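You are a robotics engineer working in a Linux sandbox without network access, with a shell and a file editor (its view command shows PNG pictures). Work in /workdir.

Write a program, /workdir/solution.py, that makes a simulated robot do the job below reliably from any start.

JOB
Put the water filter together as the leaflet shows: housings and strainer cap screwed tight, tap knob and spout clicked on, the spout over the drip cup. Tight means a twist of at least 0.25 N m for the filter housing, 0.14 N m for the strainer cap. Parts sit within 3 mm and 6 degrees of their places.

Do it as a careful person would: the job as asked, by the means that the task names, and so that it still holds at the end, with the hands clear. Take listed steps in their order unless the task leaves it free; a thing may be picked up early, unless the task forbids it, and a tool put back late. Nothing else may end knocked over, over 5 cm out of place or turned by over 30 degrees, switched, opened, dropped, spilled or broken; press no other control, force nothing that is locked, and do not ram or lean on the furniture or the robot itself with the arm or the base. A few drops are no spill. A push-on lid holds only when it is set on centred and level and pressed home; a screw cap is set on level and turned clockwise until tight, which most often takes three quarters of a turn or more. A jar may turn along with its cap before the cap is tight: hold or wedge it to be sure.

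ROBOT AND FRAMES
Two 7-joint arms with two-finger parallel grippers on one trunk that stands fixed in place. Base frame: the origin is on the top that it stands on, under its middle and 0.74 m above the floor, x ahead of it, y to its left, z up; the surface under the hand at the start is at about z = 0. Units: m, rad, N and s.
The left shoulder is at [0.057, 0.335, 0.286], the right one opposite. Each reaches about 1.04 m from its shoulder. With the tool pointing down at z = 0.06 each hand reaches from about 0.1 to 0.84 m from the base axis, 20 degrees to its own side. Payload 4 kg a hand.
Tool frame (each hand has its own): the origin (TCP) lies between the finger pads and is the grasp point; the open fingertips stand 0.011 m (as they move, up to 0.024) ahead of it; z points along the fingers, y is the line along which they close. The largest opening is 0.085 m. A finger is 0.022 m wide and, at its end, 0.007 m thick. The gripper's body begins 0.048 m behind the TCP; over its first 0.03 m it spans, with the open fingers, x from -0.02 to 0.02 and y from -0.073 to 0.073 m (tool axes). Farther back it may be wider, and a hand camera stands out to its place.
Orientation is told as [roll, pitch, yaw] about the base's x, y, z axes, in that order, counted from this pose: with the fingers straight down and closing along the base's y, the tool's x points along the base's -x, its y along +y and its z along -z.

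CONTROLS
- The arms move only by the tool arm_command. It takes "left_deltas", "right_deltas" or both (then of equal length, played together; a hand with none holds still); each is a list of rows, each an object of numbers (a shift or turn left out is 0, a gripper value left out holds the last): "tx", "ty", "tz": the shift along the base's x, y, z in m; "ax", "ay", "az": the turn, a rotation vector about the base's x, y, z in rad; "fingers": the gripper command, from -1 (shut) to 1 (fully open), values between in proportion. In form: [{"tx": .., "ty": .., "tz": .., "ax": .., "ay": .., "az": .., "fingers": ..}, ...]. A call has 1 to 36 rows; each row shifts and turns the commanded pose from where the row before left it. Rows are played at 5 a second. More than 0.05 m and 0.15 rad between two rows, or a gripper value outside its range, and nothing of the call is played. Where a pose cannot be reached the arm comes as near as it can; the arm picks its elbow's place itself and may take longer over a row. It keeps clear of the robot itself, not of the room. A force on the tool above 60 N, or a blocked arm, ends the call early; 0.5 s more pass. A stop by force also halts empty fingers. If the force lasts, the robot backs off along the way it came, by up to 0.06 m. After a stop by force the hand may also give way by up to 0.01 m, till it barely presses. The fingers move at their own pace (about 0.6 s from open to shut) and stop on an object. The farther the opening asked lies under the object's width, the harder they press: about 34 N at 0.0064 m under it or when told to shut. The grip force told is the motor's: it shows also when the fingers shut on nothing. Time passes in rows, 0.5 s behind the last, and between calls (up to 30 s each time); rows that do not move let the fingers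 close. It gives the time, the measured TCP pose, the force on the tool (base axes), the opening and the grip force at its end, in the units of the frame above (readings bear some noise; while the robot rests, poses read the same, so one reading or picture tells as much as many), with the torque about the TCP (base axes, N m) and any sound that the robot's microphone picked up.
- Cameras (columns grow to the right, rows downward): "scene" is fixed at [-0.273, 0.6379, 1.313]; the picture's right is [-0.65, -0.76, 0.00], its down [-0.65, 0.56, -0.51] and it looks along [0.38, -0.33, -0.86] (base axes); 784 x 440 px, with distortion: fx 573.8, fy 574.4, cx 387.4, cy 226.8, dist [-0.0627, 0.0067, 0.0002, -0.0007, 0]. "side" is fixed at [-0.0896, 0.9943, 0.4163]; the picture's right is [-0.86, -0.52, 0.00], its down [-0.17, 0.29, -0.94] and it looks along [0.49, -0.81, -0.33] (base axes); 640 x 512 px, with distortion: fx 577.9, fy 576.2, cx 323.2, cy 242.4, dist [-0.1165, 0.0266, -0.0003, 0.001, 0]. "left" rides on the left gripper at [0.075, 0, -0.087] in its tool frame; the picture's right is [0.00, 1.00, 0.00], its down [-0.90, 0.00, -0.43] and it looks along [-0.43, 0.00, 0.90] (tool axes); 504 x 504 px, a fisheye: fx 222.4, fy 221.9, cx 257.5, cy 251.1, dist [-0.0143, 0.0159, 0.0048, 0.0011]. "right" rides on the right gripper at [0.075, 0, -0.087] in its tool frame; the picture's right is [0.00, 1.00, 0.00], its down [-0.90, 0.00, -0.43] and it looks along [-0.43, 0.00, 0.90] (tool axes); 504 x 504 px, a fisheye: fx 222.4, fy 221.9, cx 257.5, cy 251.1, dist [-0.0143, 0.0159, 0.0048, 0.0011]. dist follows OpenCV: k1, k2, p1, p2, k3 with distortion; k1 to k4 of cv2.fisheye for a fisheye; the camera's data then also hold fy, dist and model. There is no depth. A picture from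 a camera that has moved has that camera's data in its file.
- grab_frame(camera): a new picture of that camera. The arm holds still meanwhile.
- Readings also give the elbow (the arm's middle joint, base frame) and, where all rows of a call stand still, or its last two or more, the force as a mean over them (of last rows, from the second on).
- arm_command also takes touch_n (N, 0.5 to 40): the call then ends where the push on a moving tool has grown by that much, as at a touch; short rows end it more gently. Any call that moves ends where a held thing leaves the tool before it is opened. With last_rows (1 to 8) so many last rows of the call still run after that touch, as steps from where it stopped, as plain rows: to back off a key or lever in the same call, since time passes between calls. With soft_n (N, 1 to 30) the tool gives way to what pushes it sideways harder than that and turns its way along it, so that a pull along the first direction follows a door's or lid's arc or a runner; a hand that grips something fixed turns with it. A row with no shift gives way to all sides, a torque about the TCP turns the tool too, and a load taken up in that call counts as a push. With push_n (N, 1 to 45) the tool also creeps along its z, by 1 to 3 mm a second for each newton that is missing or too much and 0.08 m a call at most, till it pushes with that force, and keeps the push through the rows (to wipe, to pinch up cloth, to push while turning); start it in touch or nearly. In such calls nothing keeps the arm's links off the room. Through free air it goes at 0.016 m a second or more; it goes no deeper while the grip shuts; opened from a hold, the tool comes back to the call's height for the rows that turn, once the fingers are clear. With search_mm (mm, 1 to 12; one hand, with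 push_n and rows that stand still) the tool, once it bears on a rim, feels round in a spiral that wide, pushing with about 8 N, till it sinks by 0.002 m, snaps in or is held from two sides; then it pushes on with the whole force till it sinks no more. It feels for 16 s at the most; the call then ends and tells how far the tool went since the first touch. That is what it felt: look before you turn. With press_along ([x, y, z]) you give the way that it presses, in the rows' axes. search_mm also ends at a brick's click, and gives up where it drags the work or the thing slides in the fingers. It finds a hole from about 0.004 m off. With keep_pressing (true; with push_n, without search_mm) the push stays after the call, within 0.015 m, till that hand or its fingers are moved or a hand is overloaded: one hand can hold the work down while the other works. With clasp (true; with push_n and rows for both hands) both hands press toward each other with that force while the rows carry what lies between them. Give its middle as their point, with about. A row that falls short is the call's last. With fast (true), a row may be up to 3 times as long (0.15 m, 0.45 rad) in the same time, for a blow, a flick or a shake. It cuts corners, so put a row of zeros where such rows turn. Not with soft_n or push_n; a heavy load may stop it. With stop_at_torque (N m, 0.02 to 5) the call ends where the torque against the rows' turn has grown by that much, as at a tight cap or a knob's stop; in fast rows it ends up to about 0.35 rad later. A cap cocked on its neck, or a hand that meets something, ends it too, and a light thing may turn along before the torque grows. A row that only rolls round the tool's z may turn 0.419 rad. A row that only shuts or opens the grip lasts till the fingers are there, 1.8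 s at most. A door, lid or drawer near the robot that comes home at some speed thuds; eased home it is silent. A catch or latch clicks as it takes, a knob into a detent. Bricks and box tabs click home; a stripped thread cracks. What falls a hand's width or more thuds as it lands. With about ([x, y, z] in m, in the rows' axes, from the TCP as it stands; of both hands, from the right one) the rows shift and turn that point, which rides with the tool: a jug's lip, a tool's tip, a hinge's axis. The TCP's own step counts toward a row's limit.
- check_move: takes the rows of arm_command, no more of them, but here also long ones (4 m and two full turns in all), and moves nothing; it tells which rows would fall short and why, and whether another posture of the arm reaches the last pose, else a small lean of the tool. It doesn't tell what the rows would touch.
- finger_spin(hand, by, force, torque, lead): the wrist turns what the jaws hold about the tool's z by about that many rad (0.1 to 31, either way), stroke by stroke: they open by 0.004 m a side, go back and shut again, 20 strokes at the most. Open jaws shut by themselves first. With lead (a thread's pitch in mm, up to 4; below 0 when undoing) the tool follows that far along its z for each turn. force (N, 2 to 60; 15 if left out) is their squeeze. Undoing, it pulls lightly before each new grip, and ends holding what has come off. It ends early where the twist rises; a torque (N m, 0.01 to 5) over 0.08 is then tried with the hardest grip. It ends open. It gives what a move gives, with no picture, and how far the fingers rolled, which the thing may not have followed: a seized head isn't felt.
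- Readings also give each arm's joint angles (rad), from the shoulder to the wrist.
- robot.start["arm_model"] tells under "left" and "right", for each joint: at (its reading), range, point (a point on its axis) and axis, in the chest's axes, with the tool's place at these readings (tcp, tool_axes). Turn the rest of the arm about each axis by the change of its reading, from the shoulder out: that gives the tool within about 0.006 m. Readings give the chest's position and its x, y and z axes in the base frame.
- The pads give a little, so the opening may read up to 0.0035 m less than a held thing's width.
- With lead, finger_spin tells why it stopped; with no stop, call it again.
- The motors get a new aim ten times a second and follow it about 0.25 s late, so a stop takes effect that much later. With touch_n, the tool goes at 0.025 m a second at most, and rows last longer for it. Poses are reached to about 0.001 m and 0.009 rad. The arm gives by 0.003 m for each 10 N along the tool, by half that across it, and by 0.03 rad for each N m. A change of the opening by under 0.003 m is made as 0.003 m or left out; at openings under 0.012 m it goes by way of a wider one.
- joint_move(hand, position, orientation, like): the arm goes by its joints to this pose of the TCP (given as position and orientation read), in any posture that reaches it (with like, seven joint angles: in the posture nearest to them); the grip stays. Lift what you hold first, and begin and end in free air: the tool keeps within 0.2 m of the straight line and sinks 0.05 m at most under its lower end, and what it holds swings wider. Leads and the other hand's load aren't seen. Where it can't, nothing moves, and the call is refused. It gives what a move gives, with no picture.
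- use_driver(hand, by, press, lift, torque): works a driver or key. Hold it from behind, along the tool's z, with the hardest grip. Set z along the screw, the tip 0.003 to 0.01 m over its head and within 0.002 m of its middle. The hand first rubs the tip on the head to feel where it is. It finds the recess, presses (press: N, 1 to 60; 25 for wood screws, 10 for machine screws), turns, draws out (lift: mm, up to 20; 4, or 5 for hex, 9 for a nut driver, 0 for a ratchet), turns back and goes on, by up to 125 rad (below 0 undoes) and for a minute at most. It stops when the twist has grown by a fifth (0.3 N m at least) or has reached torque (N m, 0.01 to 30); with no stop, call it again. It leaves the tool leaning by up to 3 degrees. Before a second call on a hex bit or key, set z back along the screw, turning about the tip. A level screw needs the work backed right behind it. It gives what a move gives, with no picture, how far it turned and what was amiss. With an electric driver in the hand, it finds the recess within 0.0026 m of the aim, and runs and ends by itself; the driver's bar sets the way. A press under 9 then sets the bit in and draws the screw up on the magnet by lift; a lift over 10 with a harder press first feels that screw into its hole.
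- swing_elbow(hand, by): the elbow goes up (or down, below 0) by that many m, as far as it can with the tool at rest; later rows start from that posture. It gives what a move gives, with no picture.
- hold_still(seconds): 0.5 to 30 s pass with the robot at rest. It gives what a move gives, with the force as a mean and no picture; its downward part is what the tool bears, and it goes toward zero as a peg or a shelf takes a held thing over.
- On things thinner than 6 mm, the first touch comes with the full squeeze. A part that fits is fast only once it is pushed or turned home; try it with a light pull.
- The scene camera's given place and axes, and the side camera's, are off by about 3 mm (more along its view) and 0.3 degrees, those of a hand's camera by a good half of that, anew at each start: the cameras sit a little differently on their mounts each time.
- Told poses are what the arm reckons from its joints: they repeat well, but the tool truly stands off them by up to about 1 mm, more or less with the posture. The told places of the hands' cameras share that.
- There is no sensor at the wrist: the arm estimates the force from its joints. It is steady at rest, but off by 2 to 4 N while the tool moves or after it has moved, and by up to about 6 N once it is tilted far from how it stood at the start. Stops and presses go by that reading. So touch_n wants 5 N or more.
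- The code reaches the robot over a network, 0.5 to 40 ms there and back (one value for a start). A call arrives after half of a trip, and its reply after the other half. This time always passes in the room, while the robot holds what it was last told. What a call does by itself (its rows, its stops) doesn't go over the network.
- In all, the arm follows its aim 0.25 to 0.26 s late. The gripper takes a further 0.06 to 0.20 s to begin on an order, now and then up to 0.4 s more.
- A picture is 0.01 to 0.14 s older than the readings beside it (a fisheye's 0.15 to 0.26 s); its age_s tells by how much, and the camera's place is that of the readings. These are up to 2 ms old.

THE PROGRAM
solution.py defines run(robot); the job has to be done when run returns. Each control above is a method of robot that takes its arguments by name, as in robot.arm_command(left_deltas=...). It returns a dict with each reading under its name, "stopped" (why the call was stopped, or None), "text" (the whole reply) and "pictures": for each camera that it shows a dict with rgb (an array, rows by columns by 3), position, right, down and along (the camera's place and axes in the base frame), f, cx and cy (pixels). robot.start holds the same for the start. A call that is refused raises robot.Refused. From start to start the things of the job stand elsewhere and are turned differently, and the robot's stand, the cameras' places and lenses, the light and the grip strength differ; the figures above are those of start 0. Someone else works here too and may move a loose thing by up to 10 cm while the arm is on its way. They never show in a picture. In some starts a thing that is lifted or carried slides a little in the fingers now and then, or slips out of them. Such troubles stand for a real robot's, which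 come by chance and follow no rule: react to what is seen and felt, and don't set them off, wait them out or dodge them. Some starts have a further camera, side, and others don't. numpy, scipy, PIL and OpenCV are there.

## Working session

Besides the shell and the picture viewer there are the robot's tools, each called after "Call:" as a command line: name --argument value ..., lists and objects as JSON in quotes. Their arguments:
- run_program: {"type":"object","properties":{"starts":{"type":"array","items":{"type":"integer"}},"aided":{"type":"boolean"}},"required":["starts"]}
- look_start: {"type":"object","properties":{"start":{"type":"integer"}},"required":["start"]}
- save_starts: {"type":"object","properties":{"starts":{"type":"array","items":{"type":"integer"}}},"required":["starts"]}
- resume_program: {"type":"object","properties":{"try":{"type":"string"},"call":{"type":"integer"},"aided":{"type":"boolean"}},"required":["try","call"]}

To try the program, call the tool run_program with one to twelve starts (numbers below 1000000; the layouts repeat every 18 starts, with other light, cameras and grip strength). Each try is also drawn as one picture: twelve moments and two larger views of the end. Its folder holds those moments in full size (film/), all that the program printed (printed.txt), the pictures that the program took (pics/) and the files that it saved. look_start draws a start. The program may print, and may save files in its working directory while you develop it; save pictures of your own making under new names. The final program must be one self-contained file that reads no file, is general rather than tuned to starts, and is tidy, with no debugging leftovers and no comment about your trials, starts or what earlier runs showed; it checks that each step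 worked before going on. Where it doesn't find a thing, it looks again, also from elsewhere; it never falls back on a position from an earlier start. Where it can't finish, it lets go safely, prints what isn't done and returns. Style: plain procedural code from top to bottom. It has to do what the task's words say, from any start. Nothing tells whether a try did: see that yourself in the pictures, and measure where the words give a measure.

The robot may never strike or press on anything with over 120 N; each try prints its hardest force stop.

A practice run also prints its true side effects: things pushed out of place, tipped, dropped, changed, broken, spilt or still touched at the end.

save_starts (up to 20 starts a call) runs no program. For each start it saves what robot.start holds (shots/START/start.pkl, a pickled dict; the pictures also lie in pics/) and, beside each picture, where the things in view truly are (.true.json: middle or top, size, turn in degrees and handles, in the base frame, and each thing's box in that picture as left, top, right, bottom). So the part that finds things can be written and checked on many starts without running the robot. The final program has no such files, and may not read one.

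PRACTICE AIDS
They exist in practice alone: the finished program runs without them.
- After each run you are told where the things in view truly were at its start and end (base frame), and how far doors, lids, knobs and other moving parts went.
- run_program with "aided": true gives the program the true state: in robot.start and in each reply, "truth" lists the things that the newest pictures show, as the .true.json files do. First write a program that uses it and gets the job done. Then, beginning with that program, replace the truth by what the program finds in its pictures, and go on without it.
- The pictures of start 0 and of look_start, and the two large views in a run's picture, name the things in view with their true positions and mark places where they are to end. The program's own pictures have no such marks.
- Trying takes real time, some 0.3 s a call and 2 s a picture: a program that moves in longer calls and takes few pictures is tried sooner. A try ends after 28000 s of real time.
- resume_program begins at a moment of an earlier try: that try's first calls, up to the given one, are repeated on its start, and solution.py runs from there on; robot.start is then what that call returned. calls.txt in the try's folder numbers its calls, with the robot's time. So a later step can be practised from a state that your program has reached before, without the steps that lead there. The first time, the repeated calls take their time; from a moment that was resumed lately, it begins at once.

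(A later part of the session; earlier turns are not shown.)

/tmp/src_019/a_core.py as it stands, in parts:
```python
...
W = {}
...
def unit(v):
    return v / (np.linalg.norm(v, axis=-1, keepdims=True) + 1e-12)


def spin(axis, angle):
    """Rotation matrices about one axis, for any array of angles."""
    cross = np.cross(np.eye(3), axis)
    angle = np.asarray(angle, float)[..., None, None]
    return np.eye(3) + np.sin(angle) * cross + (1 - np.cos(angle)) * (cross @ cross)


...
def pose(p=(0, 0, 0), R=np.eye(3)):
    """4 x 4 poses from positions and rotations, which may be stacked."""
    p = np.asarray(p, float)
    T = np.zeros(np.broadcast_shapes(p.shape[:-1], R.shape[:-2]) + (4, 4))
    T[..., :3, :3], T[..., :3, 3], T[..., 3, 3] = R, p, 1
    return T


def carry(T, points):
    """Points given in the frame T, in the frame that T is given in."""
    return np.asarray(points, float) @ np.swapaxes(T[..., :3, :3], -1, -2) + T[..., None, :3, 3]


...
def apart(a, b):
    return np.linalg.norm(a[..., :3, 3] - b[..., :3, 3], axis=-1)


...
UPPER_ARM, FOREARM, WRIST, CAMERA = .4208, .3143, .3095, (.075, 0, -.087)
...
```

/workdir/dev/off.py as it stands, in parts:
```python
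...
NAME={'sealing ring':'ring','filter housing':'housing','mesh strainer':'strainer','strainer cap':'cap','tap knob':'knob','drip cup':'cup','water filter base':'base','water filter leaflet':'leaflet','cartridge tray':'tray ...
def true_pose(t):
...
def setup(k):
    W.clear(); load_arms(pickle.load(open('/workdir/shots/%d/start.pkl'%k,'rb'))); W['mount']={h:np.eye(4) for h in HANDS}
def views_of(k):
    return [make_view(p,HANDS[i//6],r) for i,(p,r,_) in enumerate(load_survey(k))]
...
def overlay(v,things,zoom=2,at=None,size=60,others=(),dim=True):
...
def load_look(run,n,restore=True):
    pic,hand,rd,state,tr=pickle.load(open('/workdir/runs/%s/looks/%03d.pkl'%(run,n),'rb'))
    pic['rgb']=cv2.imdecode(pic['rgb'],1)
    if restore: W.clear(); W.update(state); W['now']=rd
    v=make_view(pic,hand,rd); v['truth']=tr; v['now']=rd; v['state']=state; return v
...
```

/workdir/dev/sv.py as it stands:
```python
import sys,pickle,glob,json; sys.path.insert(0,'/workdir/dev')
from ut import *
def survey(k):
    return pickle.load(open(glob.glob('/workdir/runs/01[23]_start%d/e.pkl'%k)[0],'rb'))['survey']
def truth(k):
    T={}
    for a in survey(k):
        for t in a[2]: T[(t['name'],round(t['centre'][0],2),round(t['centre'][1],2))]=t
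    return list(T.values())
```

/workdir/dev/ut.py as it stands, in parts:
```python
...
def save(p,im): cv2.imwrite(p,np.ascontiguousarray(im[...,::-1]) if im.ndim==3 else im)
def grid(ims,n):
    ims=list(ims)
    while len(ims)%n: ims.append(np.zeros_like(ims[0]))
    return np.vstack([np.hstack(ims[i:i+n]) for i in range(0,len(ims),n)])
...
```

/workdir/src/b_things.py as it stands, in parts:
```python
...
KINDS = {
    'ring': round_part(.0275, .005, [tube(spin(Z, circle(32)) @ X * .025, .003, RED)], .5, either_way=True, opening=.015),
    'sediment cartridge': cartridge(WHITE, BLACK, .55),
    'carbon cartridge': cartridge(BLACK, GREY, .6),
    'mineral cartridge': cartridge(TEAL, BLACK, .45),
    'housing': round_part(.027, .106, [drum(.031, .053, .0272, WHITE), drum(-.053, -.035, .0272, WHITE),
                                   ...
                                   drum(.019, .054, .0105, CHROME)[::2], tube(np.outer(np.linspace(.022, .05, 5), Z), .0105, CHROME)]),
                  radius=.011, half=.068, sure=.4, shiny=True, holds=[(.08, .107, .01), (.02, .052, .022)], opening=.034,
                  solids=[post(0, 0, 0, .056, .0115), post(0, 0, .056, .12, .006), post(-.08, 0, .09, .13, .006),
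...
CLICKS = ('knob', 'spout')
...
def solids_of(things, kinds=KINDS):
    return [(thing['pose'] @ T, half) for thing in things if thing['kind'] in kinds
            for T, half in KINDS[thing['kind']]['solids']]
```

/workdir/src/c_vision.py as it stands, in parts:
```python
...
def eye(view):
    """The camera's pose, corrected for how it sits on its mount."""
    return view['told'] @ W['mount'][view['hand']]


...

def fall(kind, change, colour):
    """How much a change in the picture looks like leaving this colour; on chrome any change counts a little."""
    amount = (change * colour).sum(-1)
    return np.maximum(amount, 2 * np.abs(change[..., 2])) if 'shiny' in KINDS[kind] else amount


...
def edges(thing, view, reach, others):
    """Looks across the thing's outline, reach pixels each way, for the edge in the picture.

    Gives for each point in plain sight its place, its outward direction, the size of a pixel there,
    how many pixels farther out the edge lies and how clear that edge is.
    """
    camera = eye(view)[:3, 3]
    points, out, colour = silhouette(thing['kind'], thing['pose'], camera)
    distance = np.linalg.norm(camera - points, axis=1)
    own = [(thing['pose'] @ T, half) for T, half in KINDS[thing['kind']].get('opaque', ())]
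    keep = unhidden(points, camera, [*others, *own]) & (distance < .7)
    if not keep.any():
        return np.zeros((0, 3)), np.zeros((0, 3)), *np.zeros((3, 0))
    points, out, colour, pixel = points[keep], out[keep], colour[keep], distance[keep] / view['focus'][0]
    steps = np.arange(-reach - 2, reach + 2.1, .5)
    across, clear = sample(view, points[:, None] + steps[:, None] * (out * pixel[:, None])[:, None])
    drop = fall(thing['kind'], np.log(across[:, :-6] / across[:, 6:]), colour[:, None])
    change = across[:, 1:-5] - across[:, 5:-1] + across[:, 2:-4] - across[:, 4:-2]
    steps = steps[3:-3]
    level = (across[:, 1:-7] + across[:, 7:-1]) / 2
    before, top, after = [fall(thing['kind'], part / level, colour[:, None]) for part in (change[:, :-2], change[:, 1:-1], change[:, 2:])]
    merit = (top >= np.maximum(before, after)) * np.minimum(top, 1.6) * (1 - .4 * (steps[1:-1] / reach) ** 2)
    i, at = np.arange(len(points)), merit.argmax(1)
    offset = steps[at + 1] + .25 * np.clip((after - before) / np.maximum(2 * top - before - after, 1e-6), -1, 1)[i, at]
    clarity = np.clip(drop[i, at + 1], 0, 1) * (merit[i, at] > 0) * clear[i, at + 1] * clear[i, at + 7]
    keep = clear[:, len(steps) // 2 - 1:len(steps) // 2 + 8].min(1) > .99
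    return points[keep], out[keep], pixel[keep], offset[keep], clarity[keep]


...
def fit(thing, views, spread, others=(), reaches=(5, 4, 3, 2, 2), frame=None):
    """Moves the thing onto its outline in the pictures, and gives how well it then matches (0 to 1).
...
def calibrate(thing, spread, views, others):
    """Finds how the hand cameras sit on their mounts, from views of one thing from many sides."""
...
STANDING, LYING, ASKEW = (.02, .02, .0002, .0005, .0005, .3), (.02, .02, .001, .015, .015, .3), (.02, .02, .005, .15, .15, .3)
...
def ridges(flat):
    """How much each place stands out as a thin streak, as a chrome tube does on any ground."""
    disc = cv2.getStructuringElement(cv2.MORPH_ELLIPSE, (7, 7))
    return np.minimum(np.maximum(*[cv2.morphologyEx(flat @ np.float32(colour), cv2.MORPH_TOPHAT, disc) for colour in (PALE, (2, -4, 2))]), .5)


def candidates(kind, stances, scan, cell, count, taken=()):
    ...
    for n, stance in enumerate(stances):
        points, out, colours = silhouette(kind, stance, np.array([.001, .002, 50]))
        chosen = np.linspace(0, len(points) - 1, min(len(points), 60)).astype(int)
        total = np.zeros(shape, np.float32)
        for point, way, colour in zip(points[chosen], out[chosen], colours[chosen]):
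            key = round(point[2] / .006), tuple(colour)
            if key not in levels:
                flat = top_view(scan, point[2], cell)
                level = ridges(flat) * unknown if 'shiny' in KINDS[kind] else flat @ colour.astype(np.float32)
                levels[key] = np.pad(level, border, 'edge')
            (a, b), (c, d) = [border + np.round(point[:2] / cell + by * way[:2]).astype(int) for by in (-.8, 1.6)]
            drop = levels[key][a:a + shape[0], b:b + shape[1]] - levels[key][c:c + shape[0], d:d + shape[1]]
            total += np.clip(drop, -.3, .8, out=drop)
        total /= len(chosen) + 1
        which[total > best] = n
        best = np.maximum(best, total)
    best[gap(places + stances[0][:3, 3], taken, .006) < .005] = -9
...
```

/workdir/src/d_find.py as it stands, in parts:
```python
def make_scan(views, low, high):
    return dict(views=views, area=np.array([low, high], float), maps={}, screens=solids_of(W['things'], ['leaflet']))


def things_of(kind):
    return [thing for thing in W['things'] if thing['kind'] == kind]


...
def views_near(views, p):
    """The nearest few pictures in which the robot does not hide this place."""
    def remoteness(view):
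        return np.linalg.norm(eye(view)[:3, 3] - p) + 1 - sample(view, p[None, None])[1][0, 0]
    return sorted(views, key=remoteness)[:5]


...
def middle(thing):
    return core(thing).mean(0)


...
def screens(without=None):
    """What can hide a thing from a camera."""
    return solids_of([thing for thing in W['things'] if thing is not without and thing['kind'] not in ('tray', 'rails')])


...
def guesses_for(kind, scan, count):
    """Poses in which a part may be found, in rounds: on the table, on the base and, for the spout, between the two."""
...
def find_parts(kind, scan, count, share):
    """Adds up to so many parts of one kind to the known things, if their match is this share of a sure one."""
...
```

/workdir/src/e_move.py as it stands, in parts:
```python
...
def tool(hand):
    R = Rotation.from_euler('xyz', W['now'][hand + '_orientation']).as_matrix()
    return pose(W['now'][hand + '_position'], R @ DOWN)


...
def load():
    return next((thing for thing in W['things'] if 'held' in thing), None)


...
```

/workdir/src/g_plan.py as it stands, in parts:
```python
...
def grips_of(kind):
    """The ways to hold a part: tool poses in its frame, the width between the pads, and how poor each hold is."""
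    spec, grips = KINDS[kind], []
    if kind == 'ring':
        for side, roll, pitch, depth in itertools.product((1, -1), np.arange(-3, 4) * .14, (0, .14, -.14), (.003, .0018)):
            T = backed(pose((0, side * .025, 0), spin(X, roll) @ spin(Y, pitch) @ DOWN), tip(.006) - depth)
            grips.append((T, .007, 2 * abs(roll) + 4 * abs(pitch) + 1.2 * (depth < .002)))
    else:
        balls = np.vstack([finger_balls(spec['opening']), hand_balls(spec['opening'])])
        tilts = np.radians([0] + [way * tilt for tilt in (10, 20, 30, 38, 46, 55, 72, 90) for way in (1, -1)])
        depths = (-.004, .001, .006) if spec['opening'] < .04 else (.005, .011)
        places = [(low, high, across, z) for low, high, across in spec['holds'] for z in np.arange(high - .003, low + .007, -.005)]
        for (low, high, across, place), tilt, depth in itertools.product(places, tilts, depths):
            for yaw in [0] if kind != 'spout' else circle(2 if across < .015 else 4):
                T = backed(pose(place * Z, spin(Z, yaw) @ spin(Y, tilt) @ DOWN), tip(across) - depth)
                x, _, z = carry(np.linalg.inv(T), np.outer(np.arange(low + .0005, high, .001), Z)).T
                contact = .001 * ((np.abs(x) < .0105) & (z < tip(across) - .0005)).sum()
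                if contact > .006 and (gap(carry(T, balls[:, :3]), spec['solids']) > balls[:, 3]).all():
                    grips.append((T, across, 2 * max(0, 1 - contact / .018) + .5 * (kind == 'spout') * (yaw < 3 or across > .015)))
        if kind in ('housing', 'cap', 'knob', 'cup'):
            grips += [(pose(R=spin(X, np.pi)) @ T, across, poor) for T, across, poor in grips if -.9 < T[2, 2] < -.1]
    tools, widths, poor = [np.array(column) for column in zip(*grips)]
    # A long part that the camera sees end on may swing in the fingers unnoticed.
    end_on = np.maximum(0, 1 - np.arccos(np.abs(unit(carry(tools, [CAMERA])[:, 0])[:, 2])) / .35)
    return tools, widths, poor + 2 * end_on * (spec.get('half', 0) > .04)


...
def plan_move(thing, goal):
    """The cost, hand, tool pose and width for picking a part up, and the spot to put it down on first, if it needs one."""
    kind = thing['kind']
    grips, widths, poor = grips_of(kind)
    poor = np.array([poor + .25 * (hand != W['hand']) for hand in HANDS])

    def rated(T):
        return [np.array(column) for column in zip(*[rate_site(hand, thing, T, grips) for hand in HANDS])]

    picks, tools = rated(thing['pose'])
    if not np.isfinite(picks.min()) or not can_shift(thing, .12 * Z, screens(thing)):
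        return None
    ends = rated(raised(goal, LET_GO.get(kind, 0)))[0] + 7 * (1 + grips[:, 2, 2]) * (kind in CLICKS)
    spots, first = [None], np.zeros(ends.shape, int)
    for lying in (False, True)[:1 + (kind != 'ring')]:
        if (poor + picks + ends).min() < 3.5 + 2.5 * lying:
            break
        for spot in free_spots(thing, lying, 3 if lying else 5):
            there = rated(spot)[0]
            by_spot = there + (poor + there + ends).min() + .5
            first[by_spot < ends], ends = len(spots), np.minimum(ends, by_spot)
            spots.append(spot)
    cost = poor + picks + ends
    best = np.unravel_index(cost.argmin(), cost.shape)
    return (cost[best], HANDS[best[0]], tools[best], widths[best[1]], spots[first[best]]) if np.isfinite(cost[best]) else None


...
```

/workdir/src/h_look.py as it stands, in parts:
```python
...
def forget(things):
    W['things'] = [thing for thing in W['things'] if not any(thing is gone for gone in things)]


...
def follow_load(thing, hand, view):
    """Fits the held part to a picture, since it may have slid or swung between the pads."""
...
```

View /workdir/dev/a.png

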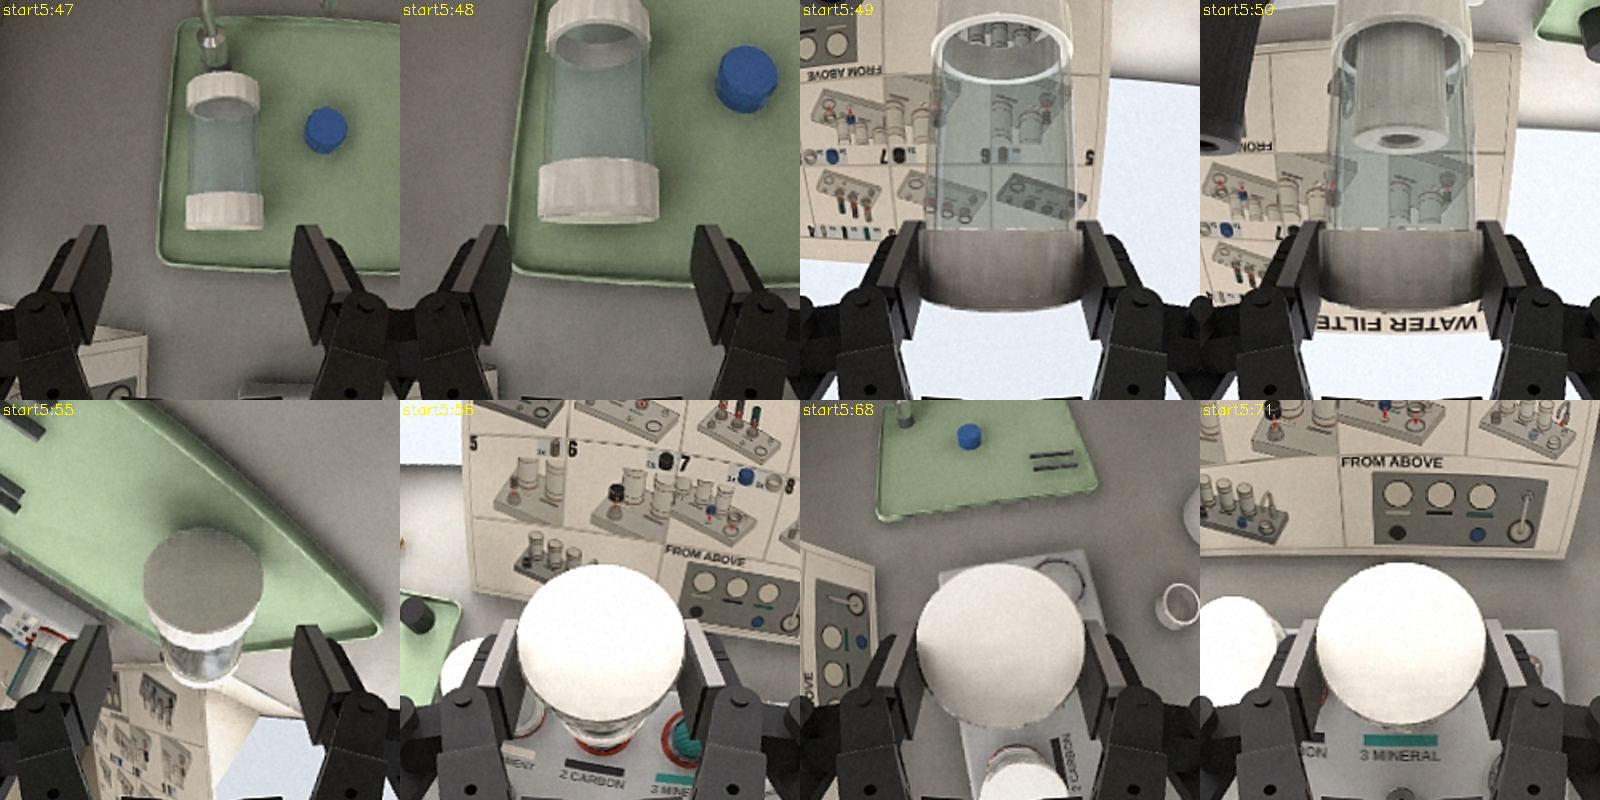

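```bash
cd /workdir; cat /tmp/t2.txt | tail -13; cat > dev/t24.py <<'EOF'
__name__='x'; exec(open('/workdir/dev/off.py').read())
import re
np.set_printoptions(precision=1,suppress=True,linewidth=200)
for run in sys.argv[1:]:
    L=open('/workdir/runs/%s/log.txt'%run).read()
    for m in re.finditer(r'LOOK (\d+) .\n.*<follow_parts None hous@\[(.*?)\]',L):
        n=int(m.group(1)); v=load_look(run,n); p=np.array(m.group(2).split(),float)/1000
        h=min(things_of('housing'),key=lambda t:np.linalg.norm(t['pose'][:3,3]-p)); r=[]
        for T in (h['pose'],h['pose']@pose(R=spin(X,np.pi))):
            o=dict(kind='housing',pose=T); r.append(fit(o,[v],LYING if abs(T[2,2])<.5 else STANDING,screens(h),(7,5,3,2,2)))
        print(run,n,'up %.1f'%h['pose'][2,2],'%.2f/%.2f%s'%(*r,'!' if r[1]>r[0] else ''))
EOF
python dev/t24.py 019_start{5,15,2,12,8} | column -c 200
```

```text
#3 38s BAD strainer [-0.  -1.9 -4.6] tilt 10/0 m0.53 missing [] trays 2
#4 37s FLIP missing [] trays 2
#5 30s missing [] trays 2
#6 47s missing ['strainer'] trays 2
#7 32s BAD strainer [ 1.1 -1.6 -2.3] tilt 12/0 m0.57 missing [] trays 2
#8 38s BAD strainer [ 0.2  0.5 -7.6] tilt 15/0 m0.61 missing [] trays 2
#9 58s FLIP BAD strainer [ -64.3 -452.4   -2.7] tilt 90/0 m0.27 missing [] trays 2
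#10 33s BAD spout [ 1.6  1.6 -5.5] tilt 2/2 m0.56 BAD strainer [-0.5 -2.6 -3.5] tilt 17/0 m0.55 missing [] trays 2
#11 31s BAD cup [0.9 0.3 2.9] tilt 58/0 m0.71 missing [] trays 2
#12 31s BAD spout [-0.1  0.5 -6.5] tilt 2/2 m0.50 BAD strainer [ 2.3  0.4 -3.5] tilt 16/0 m0.71 missing [] trays 2
#13 29s BAD strainer [ 2.1 -1.5  0.8] tilt 11/0 m0.46 missing [] trays 2
#14 30s missing [] trays 2
#15 48s missing ['strainer'] trays 2bash: column: command not found
Exception ignored on flushing sys.stdout:
BrokenPipeError: [Errno 32] Broken pipe
```

```bash
cd /workdir; python dev/t24.py 019_start{5,15,2,12,8} | paste - - - -; cat /tmp/t2.txt | tail -16
```

```text
019_start5 47 up 0.0 0.74/0.51	019_start5 48 up -0.0 0.70/0.44	019_start5 54 up -0.0 0.48/0.36	019_start5 55 up -0.0 0.40/0.27
019_start5 61 up -0.0 0.75/0.51	019_start5 66 up 0.0 0.73/0.51	019_start5 67 up -0.0 0.80/0.44	019_start15 51 up 1.0 0.65/0.36
019_start15 57 up 1.0 0.61/0.36	019_start15 63 up -0.0 0.72/0.47	019_start15 64 up -0.0 0.71/0.40	019_start15 74 up 1.0 0.76/0.44
019_start2 75 up 0.0 0.66/0.43	019_start2 76 up -0.0 0.62/0.40	019_start2 82 up -0.0 0.65/0.45	019_start2 83 up -0.0 0.61/0.41
019_start2 89 up -0.0 0.55/0.33	019_start2 90 up -0.0 0.50/0.32	019_start2 93 up 0.0 0.72/0.47	019_start2 94 up -0.0 0.70/0.39
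019_start12 81 up 0.0 0.74/0.43	019_start12 82 up 0.0 0.73/0.49	019_start12 85 up 0.0 0.72/0.45	019_start12 86 up 0.0 0.68/0.47
019_start12 99 up -0.0 0.45/0.36	019_start12 100 up 0.0 0.49/0.29	019_start12 113 up -0.0 0.72/0.50	019_start12 114 up 0.0 0.71/0.50
019_start12 121 up -0.0 0.70/0.50	019_start12 122 up -0.0 0.70/0.47	019_start12 125 up 0.0 0.70/0.48	019_start12 126 up 0.0 0.65/0.38
019_start8 49 up 0.0 0.77/0.50	019_start8 50 up 0.0 0.69/0.41	019_start8 56 up 0.0 0.68/0.41	019_start8 57 up -0.0 0.61/0.42
#1 22s missing [] trays 2
#2 32s missing [] trays 2
#3 38s BAD strainer [-0.  -1.9 -4.6] tilt 10/0 m0.53 missing [] trays 2
#4 37s FLIP missing [] trays 2
#5 30s missing [] trays 2
#6 47s missing ['strainer'] trays 2
#7 32s BAD strainer [ 1.1 -1.6 -2.3] tilt 12/0 m0.57 missing [] trays 2
#8 38s BAD strainer [ 0.2  0.5 -7.6] tilt 15/0 m0.61 missing [] trays 2
#9 58s FLIP BAD strainer [ -64.3 -452.4   -2.7] tilt 90/0 m0.27 missing [] trays 2
#10 33s BAD spout [ 1.6  1.6 -5.5] tilt 2/2 m0.56 BAD strainer [-0.5 -2.6 -3.5] tilt 17/0 m0.55 missing [] trays 2
#11 31s BAD cup [0.9 0.3 2.9] tilt 58/0 m0.71 missing [] trays 2
#12 31s BAD spout [-0.1  0.5 -6.5] tilt 2/2 m0.50 BAD strainer [ 2.3  0.4 -3.5] tilt 16/0 m0.71 missing [] trays 2
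#13 29s BAD strainer [ 2.1 -1.5  0.8] tilt 11/0 m0.46 missing [] trays 2
#14 30s missing [] trays 2
#15 48s missing ['strainer'] trays 2
#16 44s BAD cup [0.6 1.5 2.1] tilt 64/0 m0.71 missing ['strainer'] trays 2
```

```bash
cd /workdir; pkill -f t2.py; export OMP_NUM_THREADS=1 OPENBLAS_NUM_THREADS=1; (python dev/t2.py > /tmp/t2.txt 2>&1 &); cat > dev/t25.py <<'EOF'
__name__='x'; exec(open('/workdir/dev/off.py').read())
import re
np.set_printoptions(precision=1,suppress=True,linewidth=200)
KIND=sys.argv[1]
_fit=fit; M=[]
def fit(*a,**k):
    M.append(_fit(*a,**k)); return M[-1]
for run in sys.argv[2:]:
    L=open('/workdir/runs/%s/log.txt'%run).read()
    for m in re.finditer(r'LOOK (\d+) (.)\n.*<follow_load None %s@'%KIND,L):
        n=int(m.group(1)); s='%s %3d'%(run[4:],n)
        for shiny in (0,1):
            v=load_look(run,n); h=load(); M.clear()
            if shiny: KINDS[h['kind']]['shiny']=True
            T0=tool(v['hand'])@h['held']
            follow_load(h,v['hand'],v); KINDS[h['kind']].pop('shiny',None)
            same=[t for t in v['truth'] if NAME.get(t['name'],t['name'])==h['kind']]
            if not same: continue
            t=min(same,key=lambda t:np.linalg.norm(h['pose'][:3,3]-t['centre']))
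            if not shiny: s+=' sight %.2f prior %s %.1f/%d'%(abs(unit(eye(v)[:3,3]-T0[:3,3])@T0[:3,2]),(T0[:3,3]-t['centre'])*1000,np.degrees(np.arccos(min(1,abs(T0[2,2])))),t['tilt'])
            s+=' | %s %.1f m%.2f'%((h['pose'][:3,3]-t['centre'])*1000,np.degrees(np.arccos(min(1,abs(h['pose'][2,2])))),max(M))
        print(s)
EOF
python dev/t25.py hous 019_start{5,15,2,12,8}
```

```text
start5  49 sight 0.28 prior [-2.2 -0.2  0.6] 0.2/0 | [-1.   0.1 -0.2] 0.9 m0.34 | [-1.4 -0.   0.6] 0.1 m0.54
start5  50 sight 0.30 prior [-0.5  0.2 -0.1] 0.1/1 | [-0.5 -0.2 -0.3] 0.1 m0.27 | [-0.5 -0.3  0.1] 0.8 m0.48
start5  56 sight 0.97 prior [-2.   0.  -0.2] 0.2/0 | [-1.3 -0.7  0.4] 0.3 m0.55 | [-1.4 -0.8  0.5] 0.2 m0.65
start5  57 sight 0.97 prior [-0.9 -0.   0.7] 0.3/1 | [-0.2  0.2 -1.4] 1.4 m0.53 | [-0.4  0.2 -0.9] 1.2 m0.55
start5  68 sight 0.99 prior [ 0.1  0.7 -0.3] 0.3/0 | [-0.1  0.1 -0.6] 0.5 m0.52 | [-0.1  0.1 -0.4] 0.4 m0.54
start5  69 sight 0.97 prior [-6.  -0.3 -0.9] 0.2/10 | [-5.5 -0.3 -1.1] 1.3 m0.62 | [-6.1 -0.4 -1.2] 0.2 m0.64
start5  70 sight 0.97 prior [-3.1  0.5 -0.9] 0.2/4 | [-2.9  0.6 -0.1] 0.6 m0.51 | [-3.   0.7 -0.3] 0.3 m0.61
start5  71 sight 0.99 prior [ 1.8  0.4 -1.7] 0.1/2 | [ 1.6 -0.1 -1.9] 0.2 m0.73 | [ 1.6 -0.1 -1.9] 0.2 m0.73
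start15  52 sight 0.88 prior [ 0.3  0.8 -0.4] 0.2/0 | [0.3 0.6 0.1] 0.4 m0.47 | [0.3 0.6 0.1] 0.4 m0.48
start15  53 sight 0.88 prior [0.5 0.1 0.5] 0.1/0 | [0.5 0.1 0.3] 0.1 m0.50 | [0.4 0.1 0.2] 0.1 m0.53
start15  58 sight 0.87 prior [ 0.6  1.  -0.4] 0.2/2 | [ 0.  -1.7 -1.9] 1.5 m0.61 | [ 0.  -1.7 -1.9] 1.5 m0.61
start15  59 sight 0.88 prior [ 0.8 -2.1 -1.8] 0.0/0 | [ 0.7 -2.1 -2.2] 0.1 m0.59 | [ 0.7 -2.1 -2.2] 0.1 m0.59
start15  65 sight 0.99 prior [ 2.2  2.  -1.5] 0.1/2 | [ 0.8  1.4 -1.1] 0.2 m0.48 | [1.2 1.9 0.4] 0.2 m0.60
start15  66 sight 0.97 prior [ 5.8  3.5 -0.2] 0.2/9 | [ 5.6  3.9 -0.1] 0.6 m0.57 | [ 5.8  4.  -0. ] 0.4 m0.65
start15  67 sight 0.97 prior [ 5.5  4.7 -0.8] 0.3/9 | [ 5.1  4.4 -0.5] 0.3 m0.57 | [ 5.2  4.5 -0.4] 0.3 m0.65
start15  68 sight 0.97 prior [ 3.   4.6 -0.2] 0.3/9 | [ 3.1  4.4 -0.1] 1.3 m0.45 | [ 3.1  4.4 -0.1] 1.3 m0.46
start15  69 sight 0.98 prior [ 3.3  5.3 -0.1] 0.1/7 | [ 3.   5.  -0.2] 0.3 m0.51 | [ 3.   4.9 -0.2] 0.3 m0.53
start15  75 sight 0.88 prior [0.4 1.3 0.9] 0.2/0 | [0.5 1.2 0.1] 0.2 m0.46 | [ 0.3  1.3 -0.4] 0.2 m0.52
start15  76 sight 0.88 prior [0.  0.9 0.5] 0.1/0 | [-0.2  0.9  0.3] 0.2 m0.45 | [-0.4  0.9 -0. ] 0.2 m0.55
start2  77 sight 0.27 prior [-0.1  0.7  1.1] 0.4/0 | [ 0.5  0.8 -0.2] 0.3 m0.36 | [0.5 0.8 0. ] 0.3 m0.54
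start2  78 sight 0.29 prior [-0.4  0.2 -0.2] 0.2/0 | [-0.5  0.5 -0.1] 0.2 m0.26 | [-0.3  0.5 -0. ] 0.7 m0.48
start2  84 sight 0.28 prior [ 0.6 -0.1  1.1] 0.1/1 | [-0.1 -1.9  0.2] 0.3 m0.35 | [-0.3 -1.  -1. ] 0.4 m0.53
start2  85 sight 0.28 prior [ 0.3 -2.   0.4] 0.2/2 | [ 0.3 -2.   0.4] 0.2 m0.22 | [-0.1 -1.5 -0.5] 0.5 m0.49
start2  91 sight 0.77 prior [-0.4  0.1  7.7] 89.9/83 | [1.6 1.1 4.6] 87.7 m0.42 | [1.6 0.6 2. ] 82.6 m0.51
start2  92 sight 0.78 prior [1.7 0.9 3.9] 89.9/85 | [1.7 1.3 3.9] 89.1 m0.40 | [ 1.7  0.3 -0.2] 83.1 m0.43
start2  95 sight 0.97 prior [2.  0.1 2.9] 0.1/2 | [2.6 1.  1.5] 0.6 m0.45 | [2.6 0.8 1.7] 0.7 m0.50
start2  96 sight 0.98 prior [2.7 0.4 1.4] 0.5/2 | [ 3.2  1.7 -0.6] 1.1 m0.50 | [3.4 1.4 0.1] 0.9 m0.51
start12  83 sight 0.47 prior [1.9 2.  2.7] 89.8/90 | [2.  1.1 1.1] 89.8 m0.62 | [2.  1.1 1.1] 89.8 m0.62
start12  84 sight 0.47 prior [1.7 0.2 1.2] 89.9/90 | [1.6 0.2 0.7] 89.7 m0.64 | [1.6 0.2 0.7] 89.7 m0.64
start12 101 sight 0.99 prior [-1.4 -0.9  1.8] 0.2/2 | [-0.5 -0.5 -0.5] 0.2 m0.64 | [-0.5 -0.5 -0.5] 0.2 m0.65
start12 102 sight 0.99 prior [ 0.3 -0.9  0.2] 0.2/2 | [ 0.7 -0.8 -1.2] 0.5 m0.67 | [ 0.7 -0.8 -1.2] 0.5 m0.67
start12 115 sight 0.53 prior [0.8 2.  1.5] 0.2/1 | [ 1.2  1.  -0. ] 0.5 m0.72 | [ 1.2  1.  -0. ] 0.5 m0.72
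start12 116 sight 0.53 prior [ 1.4  0.6 -0.7] 0.2/0 | [ 1.3  0.8 -0.4] 0.5 m0.64 | [ 1.3  0.8 -0.4] 0.5 m0.64
start12 123 sight 0.32 prior [ 1.2 -1.4  1.4] 90.0/88 | [ 2.2 -1.2 -0.1] 89.5 m0.37 | [ 2.  -0.7  1.3] 89.3 m0.39
start12 124 sight 0.31 prior [ 1.7 -1.2 -0.2] 89.9/88 | [ 1.7 -0.6  1.4] 89.8 m0.47 | [ 1.5 -0.6  1.9] 89.5 m0.51
start12 127 sight 0.97 prior [-2.9 -1.6 -0. ] 0.1/5 | [-1.6 -1.1 -0. ] 0.1 m0.46 | [-3.  -1.4  1. ] 1.0 m0.59
start12 128 sight 0.97 prior [ 3.  -0.2 -0.5] 0.1/2 | [ 1.8 -0.  -2.2] 2.4 m0.55 | [ 1.9 -0.  -2.3] 2.4 m0.57
start12 129 sight 0.96 prior [1.3 0.  1.1] 0.2/1 | [ 1.2  0.1 -1.2] 0.9 m0.53 | [ 1.2  0.  -1.2] 0.9 m0.57
start8  51 sight 0.97 prior [-0.3  0.4 -0.1] 0.1/1 | [ 0.7  0.1 -0.7] 0.3 m0.57 | [ 0.7  0.2 -0.6] 0.2 m0.63
start8  52 sight 0.97 prior [ 0.2  0.2 -1.2] 0.4/1 | [ 0.2 -0.2 -1.3] 0.6 m0.57 | [ 0.2 -0.1 -1.2] 0.7 m0.59
start8  58 sight 0.28 prior [0.3 0.2 1.8] 0.0/1 | [-0.4 -0.8  0.1] 0.2 m0.27 | [-0.9  0.6 -1.3] 0.6 m0.50
start8  59 sight 0.28 prior [-0.2 -0.6  0. ] 0.2/1 | [-0.2 -0.6  0. ] 0.2 m0.20 | [-0.7 -0.2 -1.6] 1.1 m0.46
```

```bash
cd /workdir; python - <<'EOF'
p='src/c_vision.py'; s=open(p).read()
s=s.replace('''def fall(kind, change, colour):
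    """How much a change in the picture looks like leaving this colour; on chrome any change counts a little."""
    amount = (change * colour).sum(-1)
    return np.maximum(amount, 2 * np.abs(change[..., 2])) if 'shiny' in KINDS[kind] else amount
''','''def fall(thing, change, colour):
    """How much a change in the picture looks like leaving this colour.

    On chrome, and on a housing in the shade of the hand, any change counts a little.
    """
    amount = (change * colour).sum(-1)
    uncertain = thing['kind'] == 'spout' or (thing['kind'] == 'housing' and 'held' in thing)
    return np.maximum(amount, 2 * np.abs(change[..., 2])) if uncertain else amount
''')
s=s.replace("fall(thing['kind'], ","fall(thing, ")
s=s.replace("ridges(flat) * unknown if 'shiny' in KINDS[kind] else","ridges(flat) * unknown if kind == 'spout' else")
open(p,'w').write(s)
p='src/b_things.py'; s=open(p).read()
s=s.replace(" shiny=True,","")
open(p,'w').write(s)
p='src/g_plan.py'; s=open(p).read()
s=s.replace('''    tools, widths, poor = [np.array(column) for column in zip(*grips)]
    # A long part that the camera sees end on may swing in the fingers unnoticed.
    end_on = np.maximum(0, 1 - np.arccos(np.abs(unit(carry(tools, [CAMERA])[:, 0])[:, 2])) / .35)
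    return tools, widths, poor + 2 * end_on * (spec.get('half', 0) > .04)
''','''    return [np.array(column) for column in zip(*grips)]


def unfitness(kind, grips):
    """How badly each grip serves for fitting the part.

    What clicks on needs a straight push, and a long part that the camera sees end on may swing unnoticed.
    """
    if kind in CLICKS:
        return 7 * (1 + grips[:, 2, 2])
    sight = np.arccos(np.abs(unit(carry(grips, [CAMERA])[:, 0])[:, 2]))
    return 8 * np.maximum(0, 1 - sight / .42) * (KINDS[kind]['half'] > .04)
''')
s=s.replace("[0] + 7 * (1 + grips[:, 2, 2]) * (kind in CLICKS)","[0] + unfitness(kind, grips)")
open(p,'w').write(s)
EOF
grep -n shiny src/*.py; export OMP_NUM_THREADS=1 OPENBLAS_NUM_THREADS=1; timeout 570 python dev/t9.py | sed 's/rin.*sed/sed/; s/str.*//'; cat /tmp/t2.txt
```

```text
#0 sed:l0/0.0 car:r0/0.0 min:l0/0.0 hou:l0/0.2> hou:l36/0.7 hou:l27/0.5> hou:l36/0.7 hou:r36/1.1 
#1 sed:l10/0.1 car:r10/0.4 min:l10/0.2 hou:l35/1.4 hou:l36/0.7 hou:l10/0.2> hou:l36/0.6 
#2 sed:l0/0.0 car:r10/0.1 min:l10/0.2 hou:l0/0.1> hou:l35/0.6 hou:l36/1.0 hou:r36/0.7 
#3 sed:l0/0.0 car:l0/0.0 min:l0/0.0 hou:r35/0.6 hou:l40/0.8 hou:r35/0.8 
#4 sed:r0/0.0 car:r0/0.0 min:r0/0.2 hou:r10/0.2> hou:r36/0.6 hou:r0/0.1> hou:r36/0.6 hou:r18/0.4> hou:l0/0.1> hou:r44/0.7 
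#5 sed:r0/0.0 car:r38/0.6 min:r0/0.6 hou:r18/0.3> hou:r40/0.8 hou:r52/0.7 hou:r10/0.3> hou:r36/0.7 
#6 sed:l0/0.3 car:r10/0.1 min:l0/0.0 hou:l10/0.3> hou:l36/0.7 hou:r35/0.7 hou:r36/0.7 
#7 sed:l10/0.1 car:r20/0.4 min:r0/0.0 hou:r10/0.2> hou:r36/1.1 hou:l36/1.5 hou:l20/0.3> hou:r36/1.1 
#8 sed:l0/0.2 car:r0/0.0 min:l0/0.0 hou:r36/0.6 hou:l36/0.9 hou:NONE(drag r 17 [0.   0.04 0.  ]) hou:r18/0.3> hou:l40/0.9 
#9 sed:r10/0.1 car:l0/0.1 min:l0/0.0 hou:r40/0.9 hou:r40/0.9> hou:r0/0.0 hou:r0/0.0> hou:r40/0.8 
#10 sed:r0/0.0 car:r20/0.3 min:l0/0.0 hou:l36/1.0 hou:l36/0.6 hou:r36/1.5 
#11 sed:l0/0.2 car:r0/0.0 min:r0/0.0 hou:l0/0.2> hou:r40/0.8 hou:r47/2.1 hou:r47/1.7 
#12 sed:r0/0.0 car:r0/0.0 min:r0/0.0 hou:l44/0.8 hou:l18/0.3> hou:r40/0.8 hou:l52/0.7 
#13 sed:l0/0.0 car:r0/0.1 min:r0/0.0 hou:l0/0.0> hou:l36/0.7 hou:l35/0.6 hou:r40/0.8 
#14 sed:l20/0.3 car:r38/0.7 min:l10/0.1 hou:l40/1.5 hou:l35/0.7 hou:r18/0.4> hou:l36/0.7 
#15 sed:l0/0.0 car:r0/0.1 min:l0/0.0 hou:r47/1.3 hou:r0/0.0 hou:r0/0.0 
#16 sed:l0/0.1 car:r0/0.0 min:r10/0.5 hou:l10/0.2> hou:l36/0.7 hou:l45/0.8 hou:r0/0.1> hou:r35/0.6 
#17 sed:l20/0.3 car:r20/0.3 min:r20/0.3 hou:l35/1.0 hou:r45/0.8 hou:r0/0.1> hou:r36/0.8 
#0 33s BAD strainer [ 1.9 -3.1 -0. ] tilt 0/0 m0.47 missing [] trays 2
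#1 29s missing [] trays 2
#2 31s missing [] trays 2
#3 32s missing [] trays 2
#4 31s FLIP missing [] trays 2
#5 34s missing [] trays 2
#6 40s missing ['strainer'] trays 2
#7 27s missing [] trays 2
#8 27s missing [] trays 2
#9 39s FLIP BAD strainer [ -64.3 -452.4   -2.7] tilt 90/0 m0.27 missing [] trays 2
#10 27s missing [] trays 2
#11 26s missing [] trays 2
#12 26s missing [] trays 2
#13 27s BAD strainer [ 2.1 -1.5  0.8] tilt 11/0 m0.46 missing [] trays 2
```

```bash
cd /workdir; cat > dev/t26.py <<'EOF'
__name__='x'; exec(open('/workdir/dev/off.py').read())
np.set_printoptions(precision=1,suppress=True,linewidth=200)
ims=[]
for k in [int(a) for a in sys.argv[1:]] or range(18):
    setup(k); V=views_of(k); tr=truth(k); W['things']=[]; W['gone']=[]; W['table']=pickle.load(open('/tmp/big%d.pkl'%k,'rb'))[2]
    for t in tr:
        u=true_pose(t)
        if not any(w['kind']==u['kind'] and apart(u['pose'],w['pose'])<.02 for w in W['things']): W['things'].append(u)
    W['base']=things_of('base')[0]; calibrate(W['base'],STANDING,V,solids_of(W['things'],['leaflet']))
    st=things_of('strainer')[0]; forget([st]); scan=make_scan(V,W['table'][0]+.025,W['table'][1]-.025)
    poses=next(guesses_for('strainer',scan,10)); d=[apart(T,st['pose'])*1000 for T in poses]
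    o=dict(st); vs=views_near(V,middle(o)); m=fit(o,vs,STANDING,screens(),(4,3,2,2))
    r=find_parts('strainer',scan,1,.7)
    print(k,st['pose'][:3,3]*1000,'cand %.1f rank %d/%d'%(min(d),np.argmin(d),len(d)),'true m%.2f'%m,'dist',[round(np.linalg.norm(eye(v)[:3,3]-middle(o)),2) for v in vs],[('%.1f m%.2f up%.2f'%(apart(t['pose'],st['pose'])*1000,t['match'],t['pose'][2,2])) for t in r],flush=True)
    ims+=[overlay(v,[o],5,middle(o),20,screens()) for v in vs]
save('/workdir/dev/a.png',grid(ims,5))
EOF
python dev/t26.py 6 9 15 16 0; tail -15 /tmp/t2.txt
```

```text
6 [392. -21.  16.] cand 119.3 rank 9/20 true m0.46 dist [np.float64(0.41), np.float64(0.42), np.float64(0.46), np.float64(0.46), np.float64(0.47)] []
9 [342.  39.  16.] cand 131.7 rank 1/20 true m0.46 dist [np.float64(0.41), np.float64(0.42), np.float64(0.44), np.float64(0.44), np.float64(0.49)] []
15 [526. 124.  16.] cand 9.4 rank 6/20 true m0.48 dist [np.float64(0.42), np.float64(0.44), np.float64(0.48), np.float64(0.48), np.float64(0.51)] ['0.7 m0.47 up1.00']
16 [ 172. -103.   16.] cand 6.3 rank 1/20 true m0.49 dist [np.float64(0.41), np.float64(0.43), np.float64(0.44), np.float64(0.47), np.float64(0.62)] ['0.8 m0.49 up1.00']
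0 [392. 526.  16.] cand 11.7 rank 1/20 true m0.51 dist [np.float64(0.41), np.float64(0.47), np.float64(0.58), np.float64(0.63), np.float64(0.66)] ['3.0 m0.49 up1.00']
#1 29s missing [] trays 2
#2 31s missing [] trays 2
#3 32s missing [] trays 2
#4 31s FLIP missing [] trays 2
#5 34s missing [] trays 2
#6 40s missing ['strainer'] trays 2
#7 27s missing [] trays 2
#8 27s missing [] trays 2
#9 39s FLIP BAD strainer [ -64.3 -452.4   -2.7] tilt 90/0 m0.27 missing [] trays 2
#10 27s missing [] trays 2
#11 26s missing [] trays 2
#12 26s missing [] trays 2
#13 27s BAD strainer [ 2.1 -1.5  0.8] tilt 11/0 m0.46 missing [] trays 2
#14 27s missing [] trays 2
#15 27s missing [] trays 2
```

View /workdir/dev/a.png

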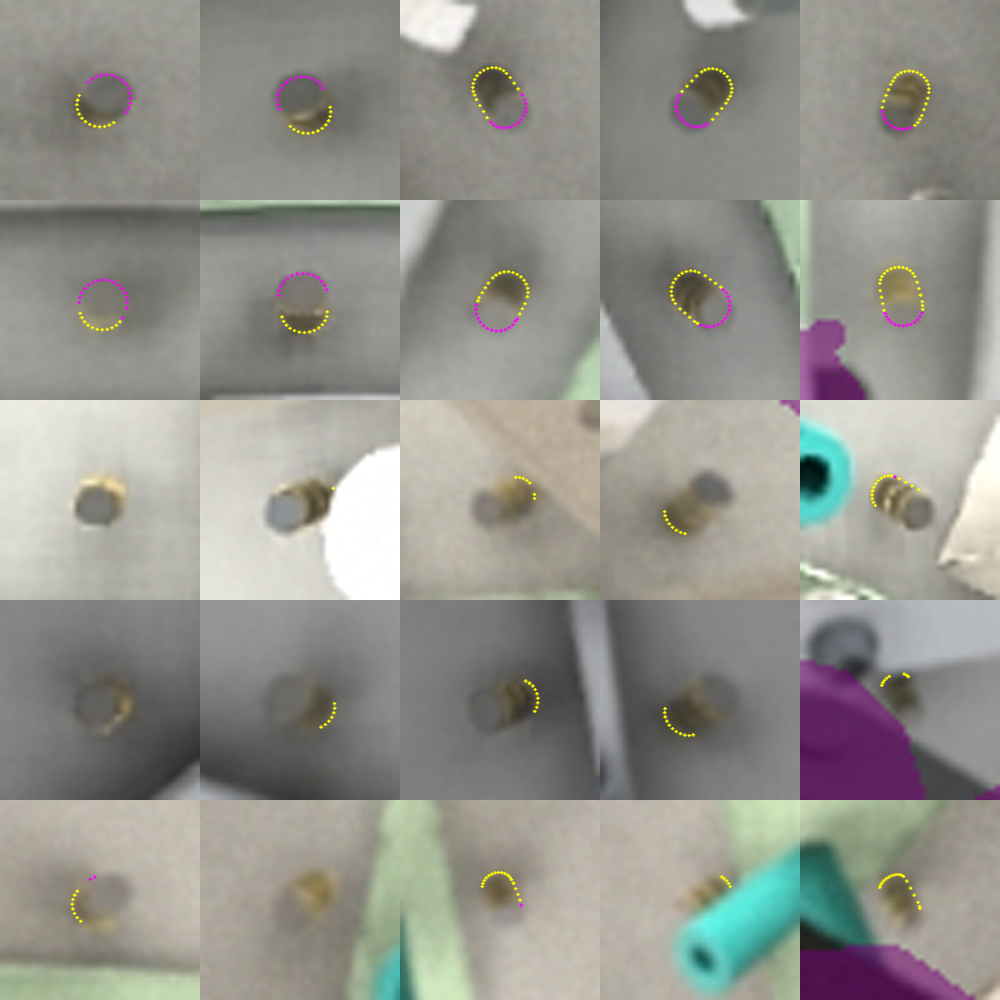

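```bash
cd /workdir; diff <(sed -n '/^def candidates/,$p' /tmp/src_019/c_vision.py) <(sed -n '/^def candidates/,$p' src/c_vision.py); sed -n '/^def find_parts/,$p' /tmp/src_019/d_find.py; grep -n "strainer" /tmp/src_019/*.py; grep -n -A4 "^def silhouette" /tmp/src_019/c_vision.py;  grep -n -A12 "^def stances_of" /tmp/src_019/d_find.py
```

```text
5a6,7
>     places = np.dstack([*(scan['area'][0][:, None, None] + cell * np.indices(shape)), np.zeros(shape)])
>     unknown = gap(places + .013 * Z, solids_of(W['things'], SEARCH_ORDER) + TRUNK, .01) > .006
13c15,17
<                 levels[key] = np.pad(top_view(scan, point[2], cell) @ colour.astype(np.float32), border, 'edge')
---
>                 flat = top_view(scan, point[2], cell)
>                 level = ridges(flat) * unknown if kind == 'spout' else flat @ colour.astype(np.float32)
>                 levels[key] = np.pad(level, border, 'edge')
20d23
<     places = np.dstack([*(scan['area'][0][:, None, None] + cell * np.indices(shape)), np.zeros(shape)])
def find_parts(kind, scan, count, share):
    """Adds up to so many parts of one kind to the known things, if their match is this share of a sure one."""
    found = []
    for floor in (.002, DECK):
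        solids = screens() + TRUNK
        guesses = [tray['pose'] @ pose(R=spin(Z, yaw)) @ SPOUT_ON_TRAY
                   for tray in things_of('tray') for yaw in (0, np.pi) if kind == 'spout']
        for stances in stances_of(kind) if len(found) < count else ():
            for T in candidates(kind, raised(stances, floor), scan, .0025, 3 * count + 7, solids):
                lift = floor_under(T[:3, 3]) - floor
                guesses += [raised(T, lift)] if abs(lift) < .01 else []
        fitted = [dict(kind=kind, pose=T) for T in guesses]
        for thing in fitted:
            settle(thing, views_near(scan['views'], thing['pose'][:3, 3]), solids)
            thing['match'] -= .15 * sum(gone['kind'] == kind and apart(gone['pose'], thing['pose']) < .02 for gone in W['gone'])
        for thing in sorted(fitted, key=lambda t: -t['match']):
            if len(found) < count and thing['match'] > share * KINDS[kind]['sure'] and has_room(thing):
                found.append(thing)
                W['things'].append(thing)
    return found
/tmp/src_019/b_things.py:89:    'strainer': round_part(.0085, .032, [*[hoop(z, .0085, BRASS) for z in (-.013, 0, .013)],
/tmp/src_019/b_things.py:128:         + [('strainer', 'mesh strainer', pose((*NECK, .052))), ('cap', 'strainer cap', pose((*NECK, .064))),
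/tmp/src_019/b_things.py:136:LET_GO = {'ring': .024, 'strainer': .004}
/tmp/src_019/d_find.py:74:    if thing['kind'] == 'strainer':
/tmp/src_019/d_find.py:75:        options += [shifted(stance, (*T[:2, 3], floor)) for group in stances_of('strainer') for stance in group[::2]]
/tmp/src_019/h_look.py:11:                'sediment cartridge', 'housing', 'strainer')
56:def silhouette(kind, T, camera):
57-    """The edges of a thing as seen from there: their places, outward directions and colours."""
58-    far = np.linalg.norm(camera - T[:3, 3]) > .32
59-    rows = reframe(KINDS[kind]['blurred' if far and 'blurred' in KINDS[kind] else 'outline'], T)
60-    back = unit(camera - rows[:, :3])
47:def stances_of(kind):
48-    """The ways a part can rest on a level surface at height 0, in groups that are searched together."""
49-    spec, yaws = KINDS[kind], spin(Z, circle(64))
50-    if kind == 'ring':
51-        return [pose((0, 0, .0105))[None], pose((0, 0, .0025))[None]]
52-    if kind == 'spout':
53-        return [pose(R=yaws @ spin(Y, -.035)), pose((0, 0, .011), np.vstack([yaws @ spin(X, way * 1.62) for way in (1, -1)]))]
54-    return [pose((0, 0, spec['half']))[None], pose((0, 0, spec['radius']), yaws[:32:2] @ spin(Y, np.pi / 2))]
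55-
56-
57-def rest_spread(thing):
58-    return ON_TABLE if abs(thing['pose'][2, 2]) > .9 else (.02, .02, .001, .015, .015, .3)
59-
```

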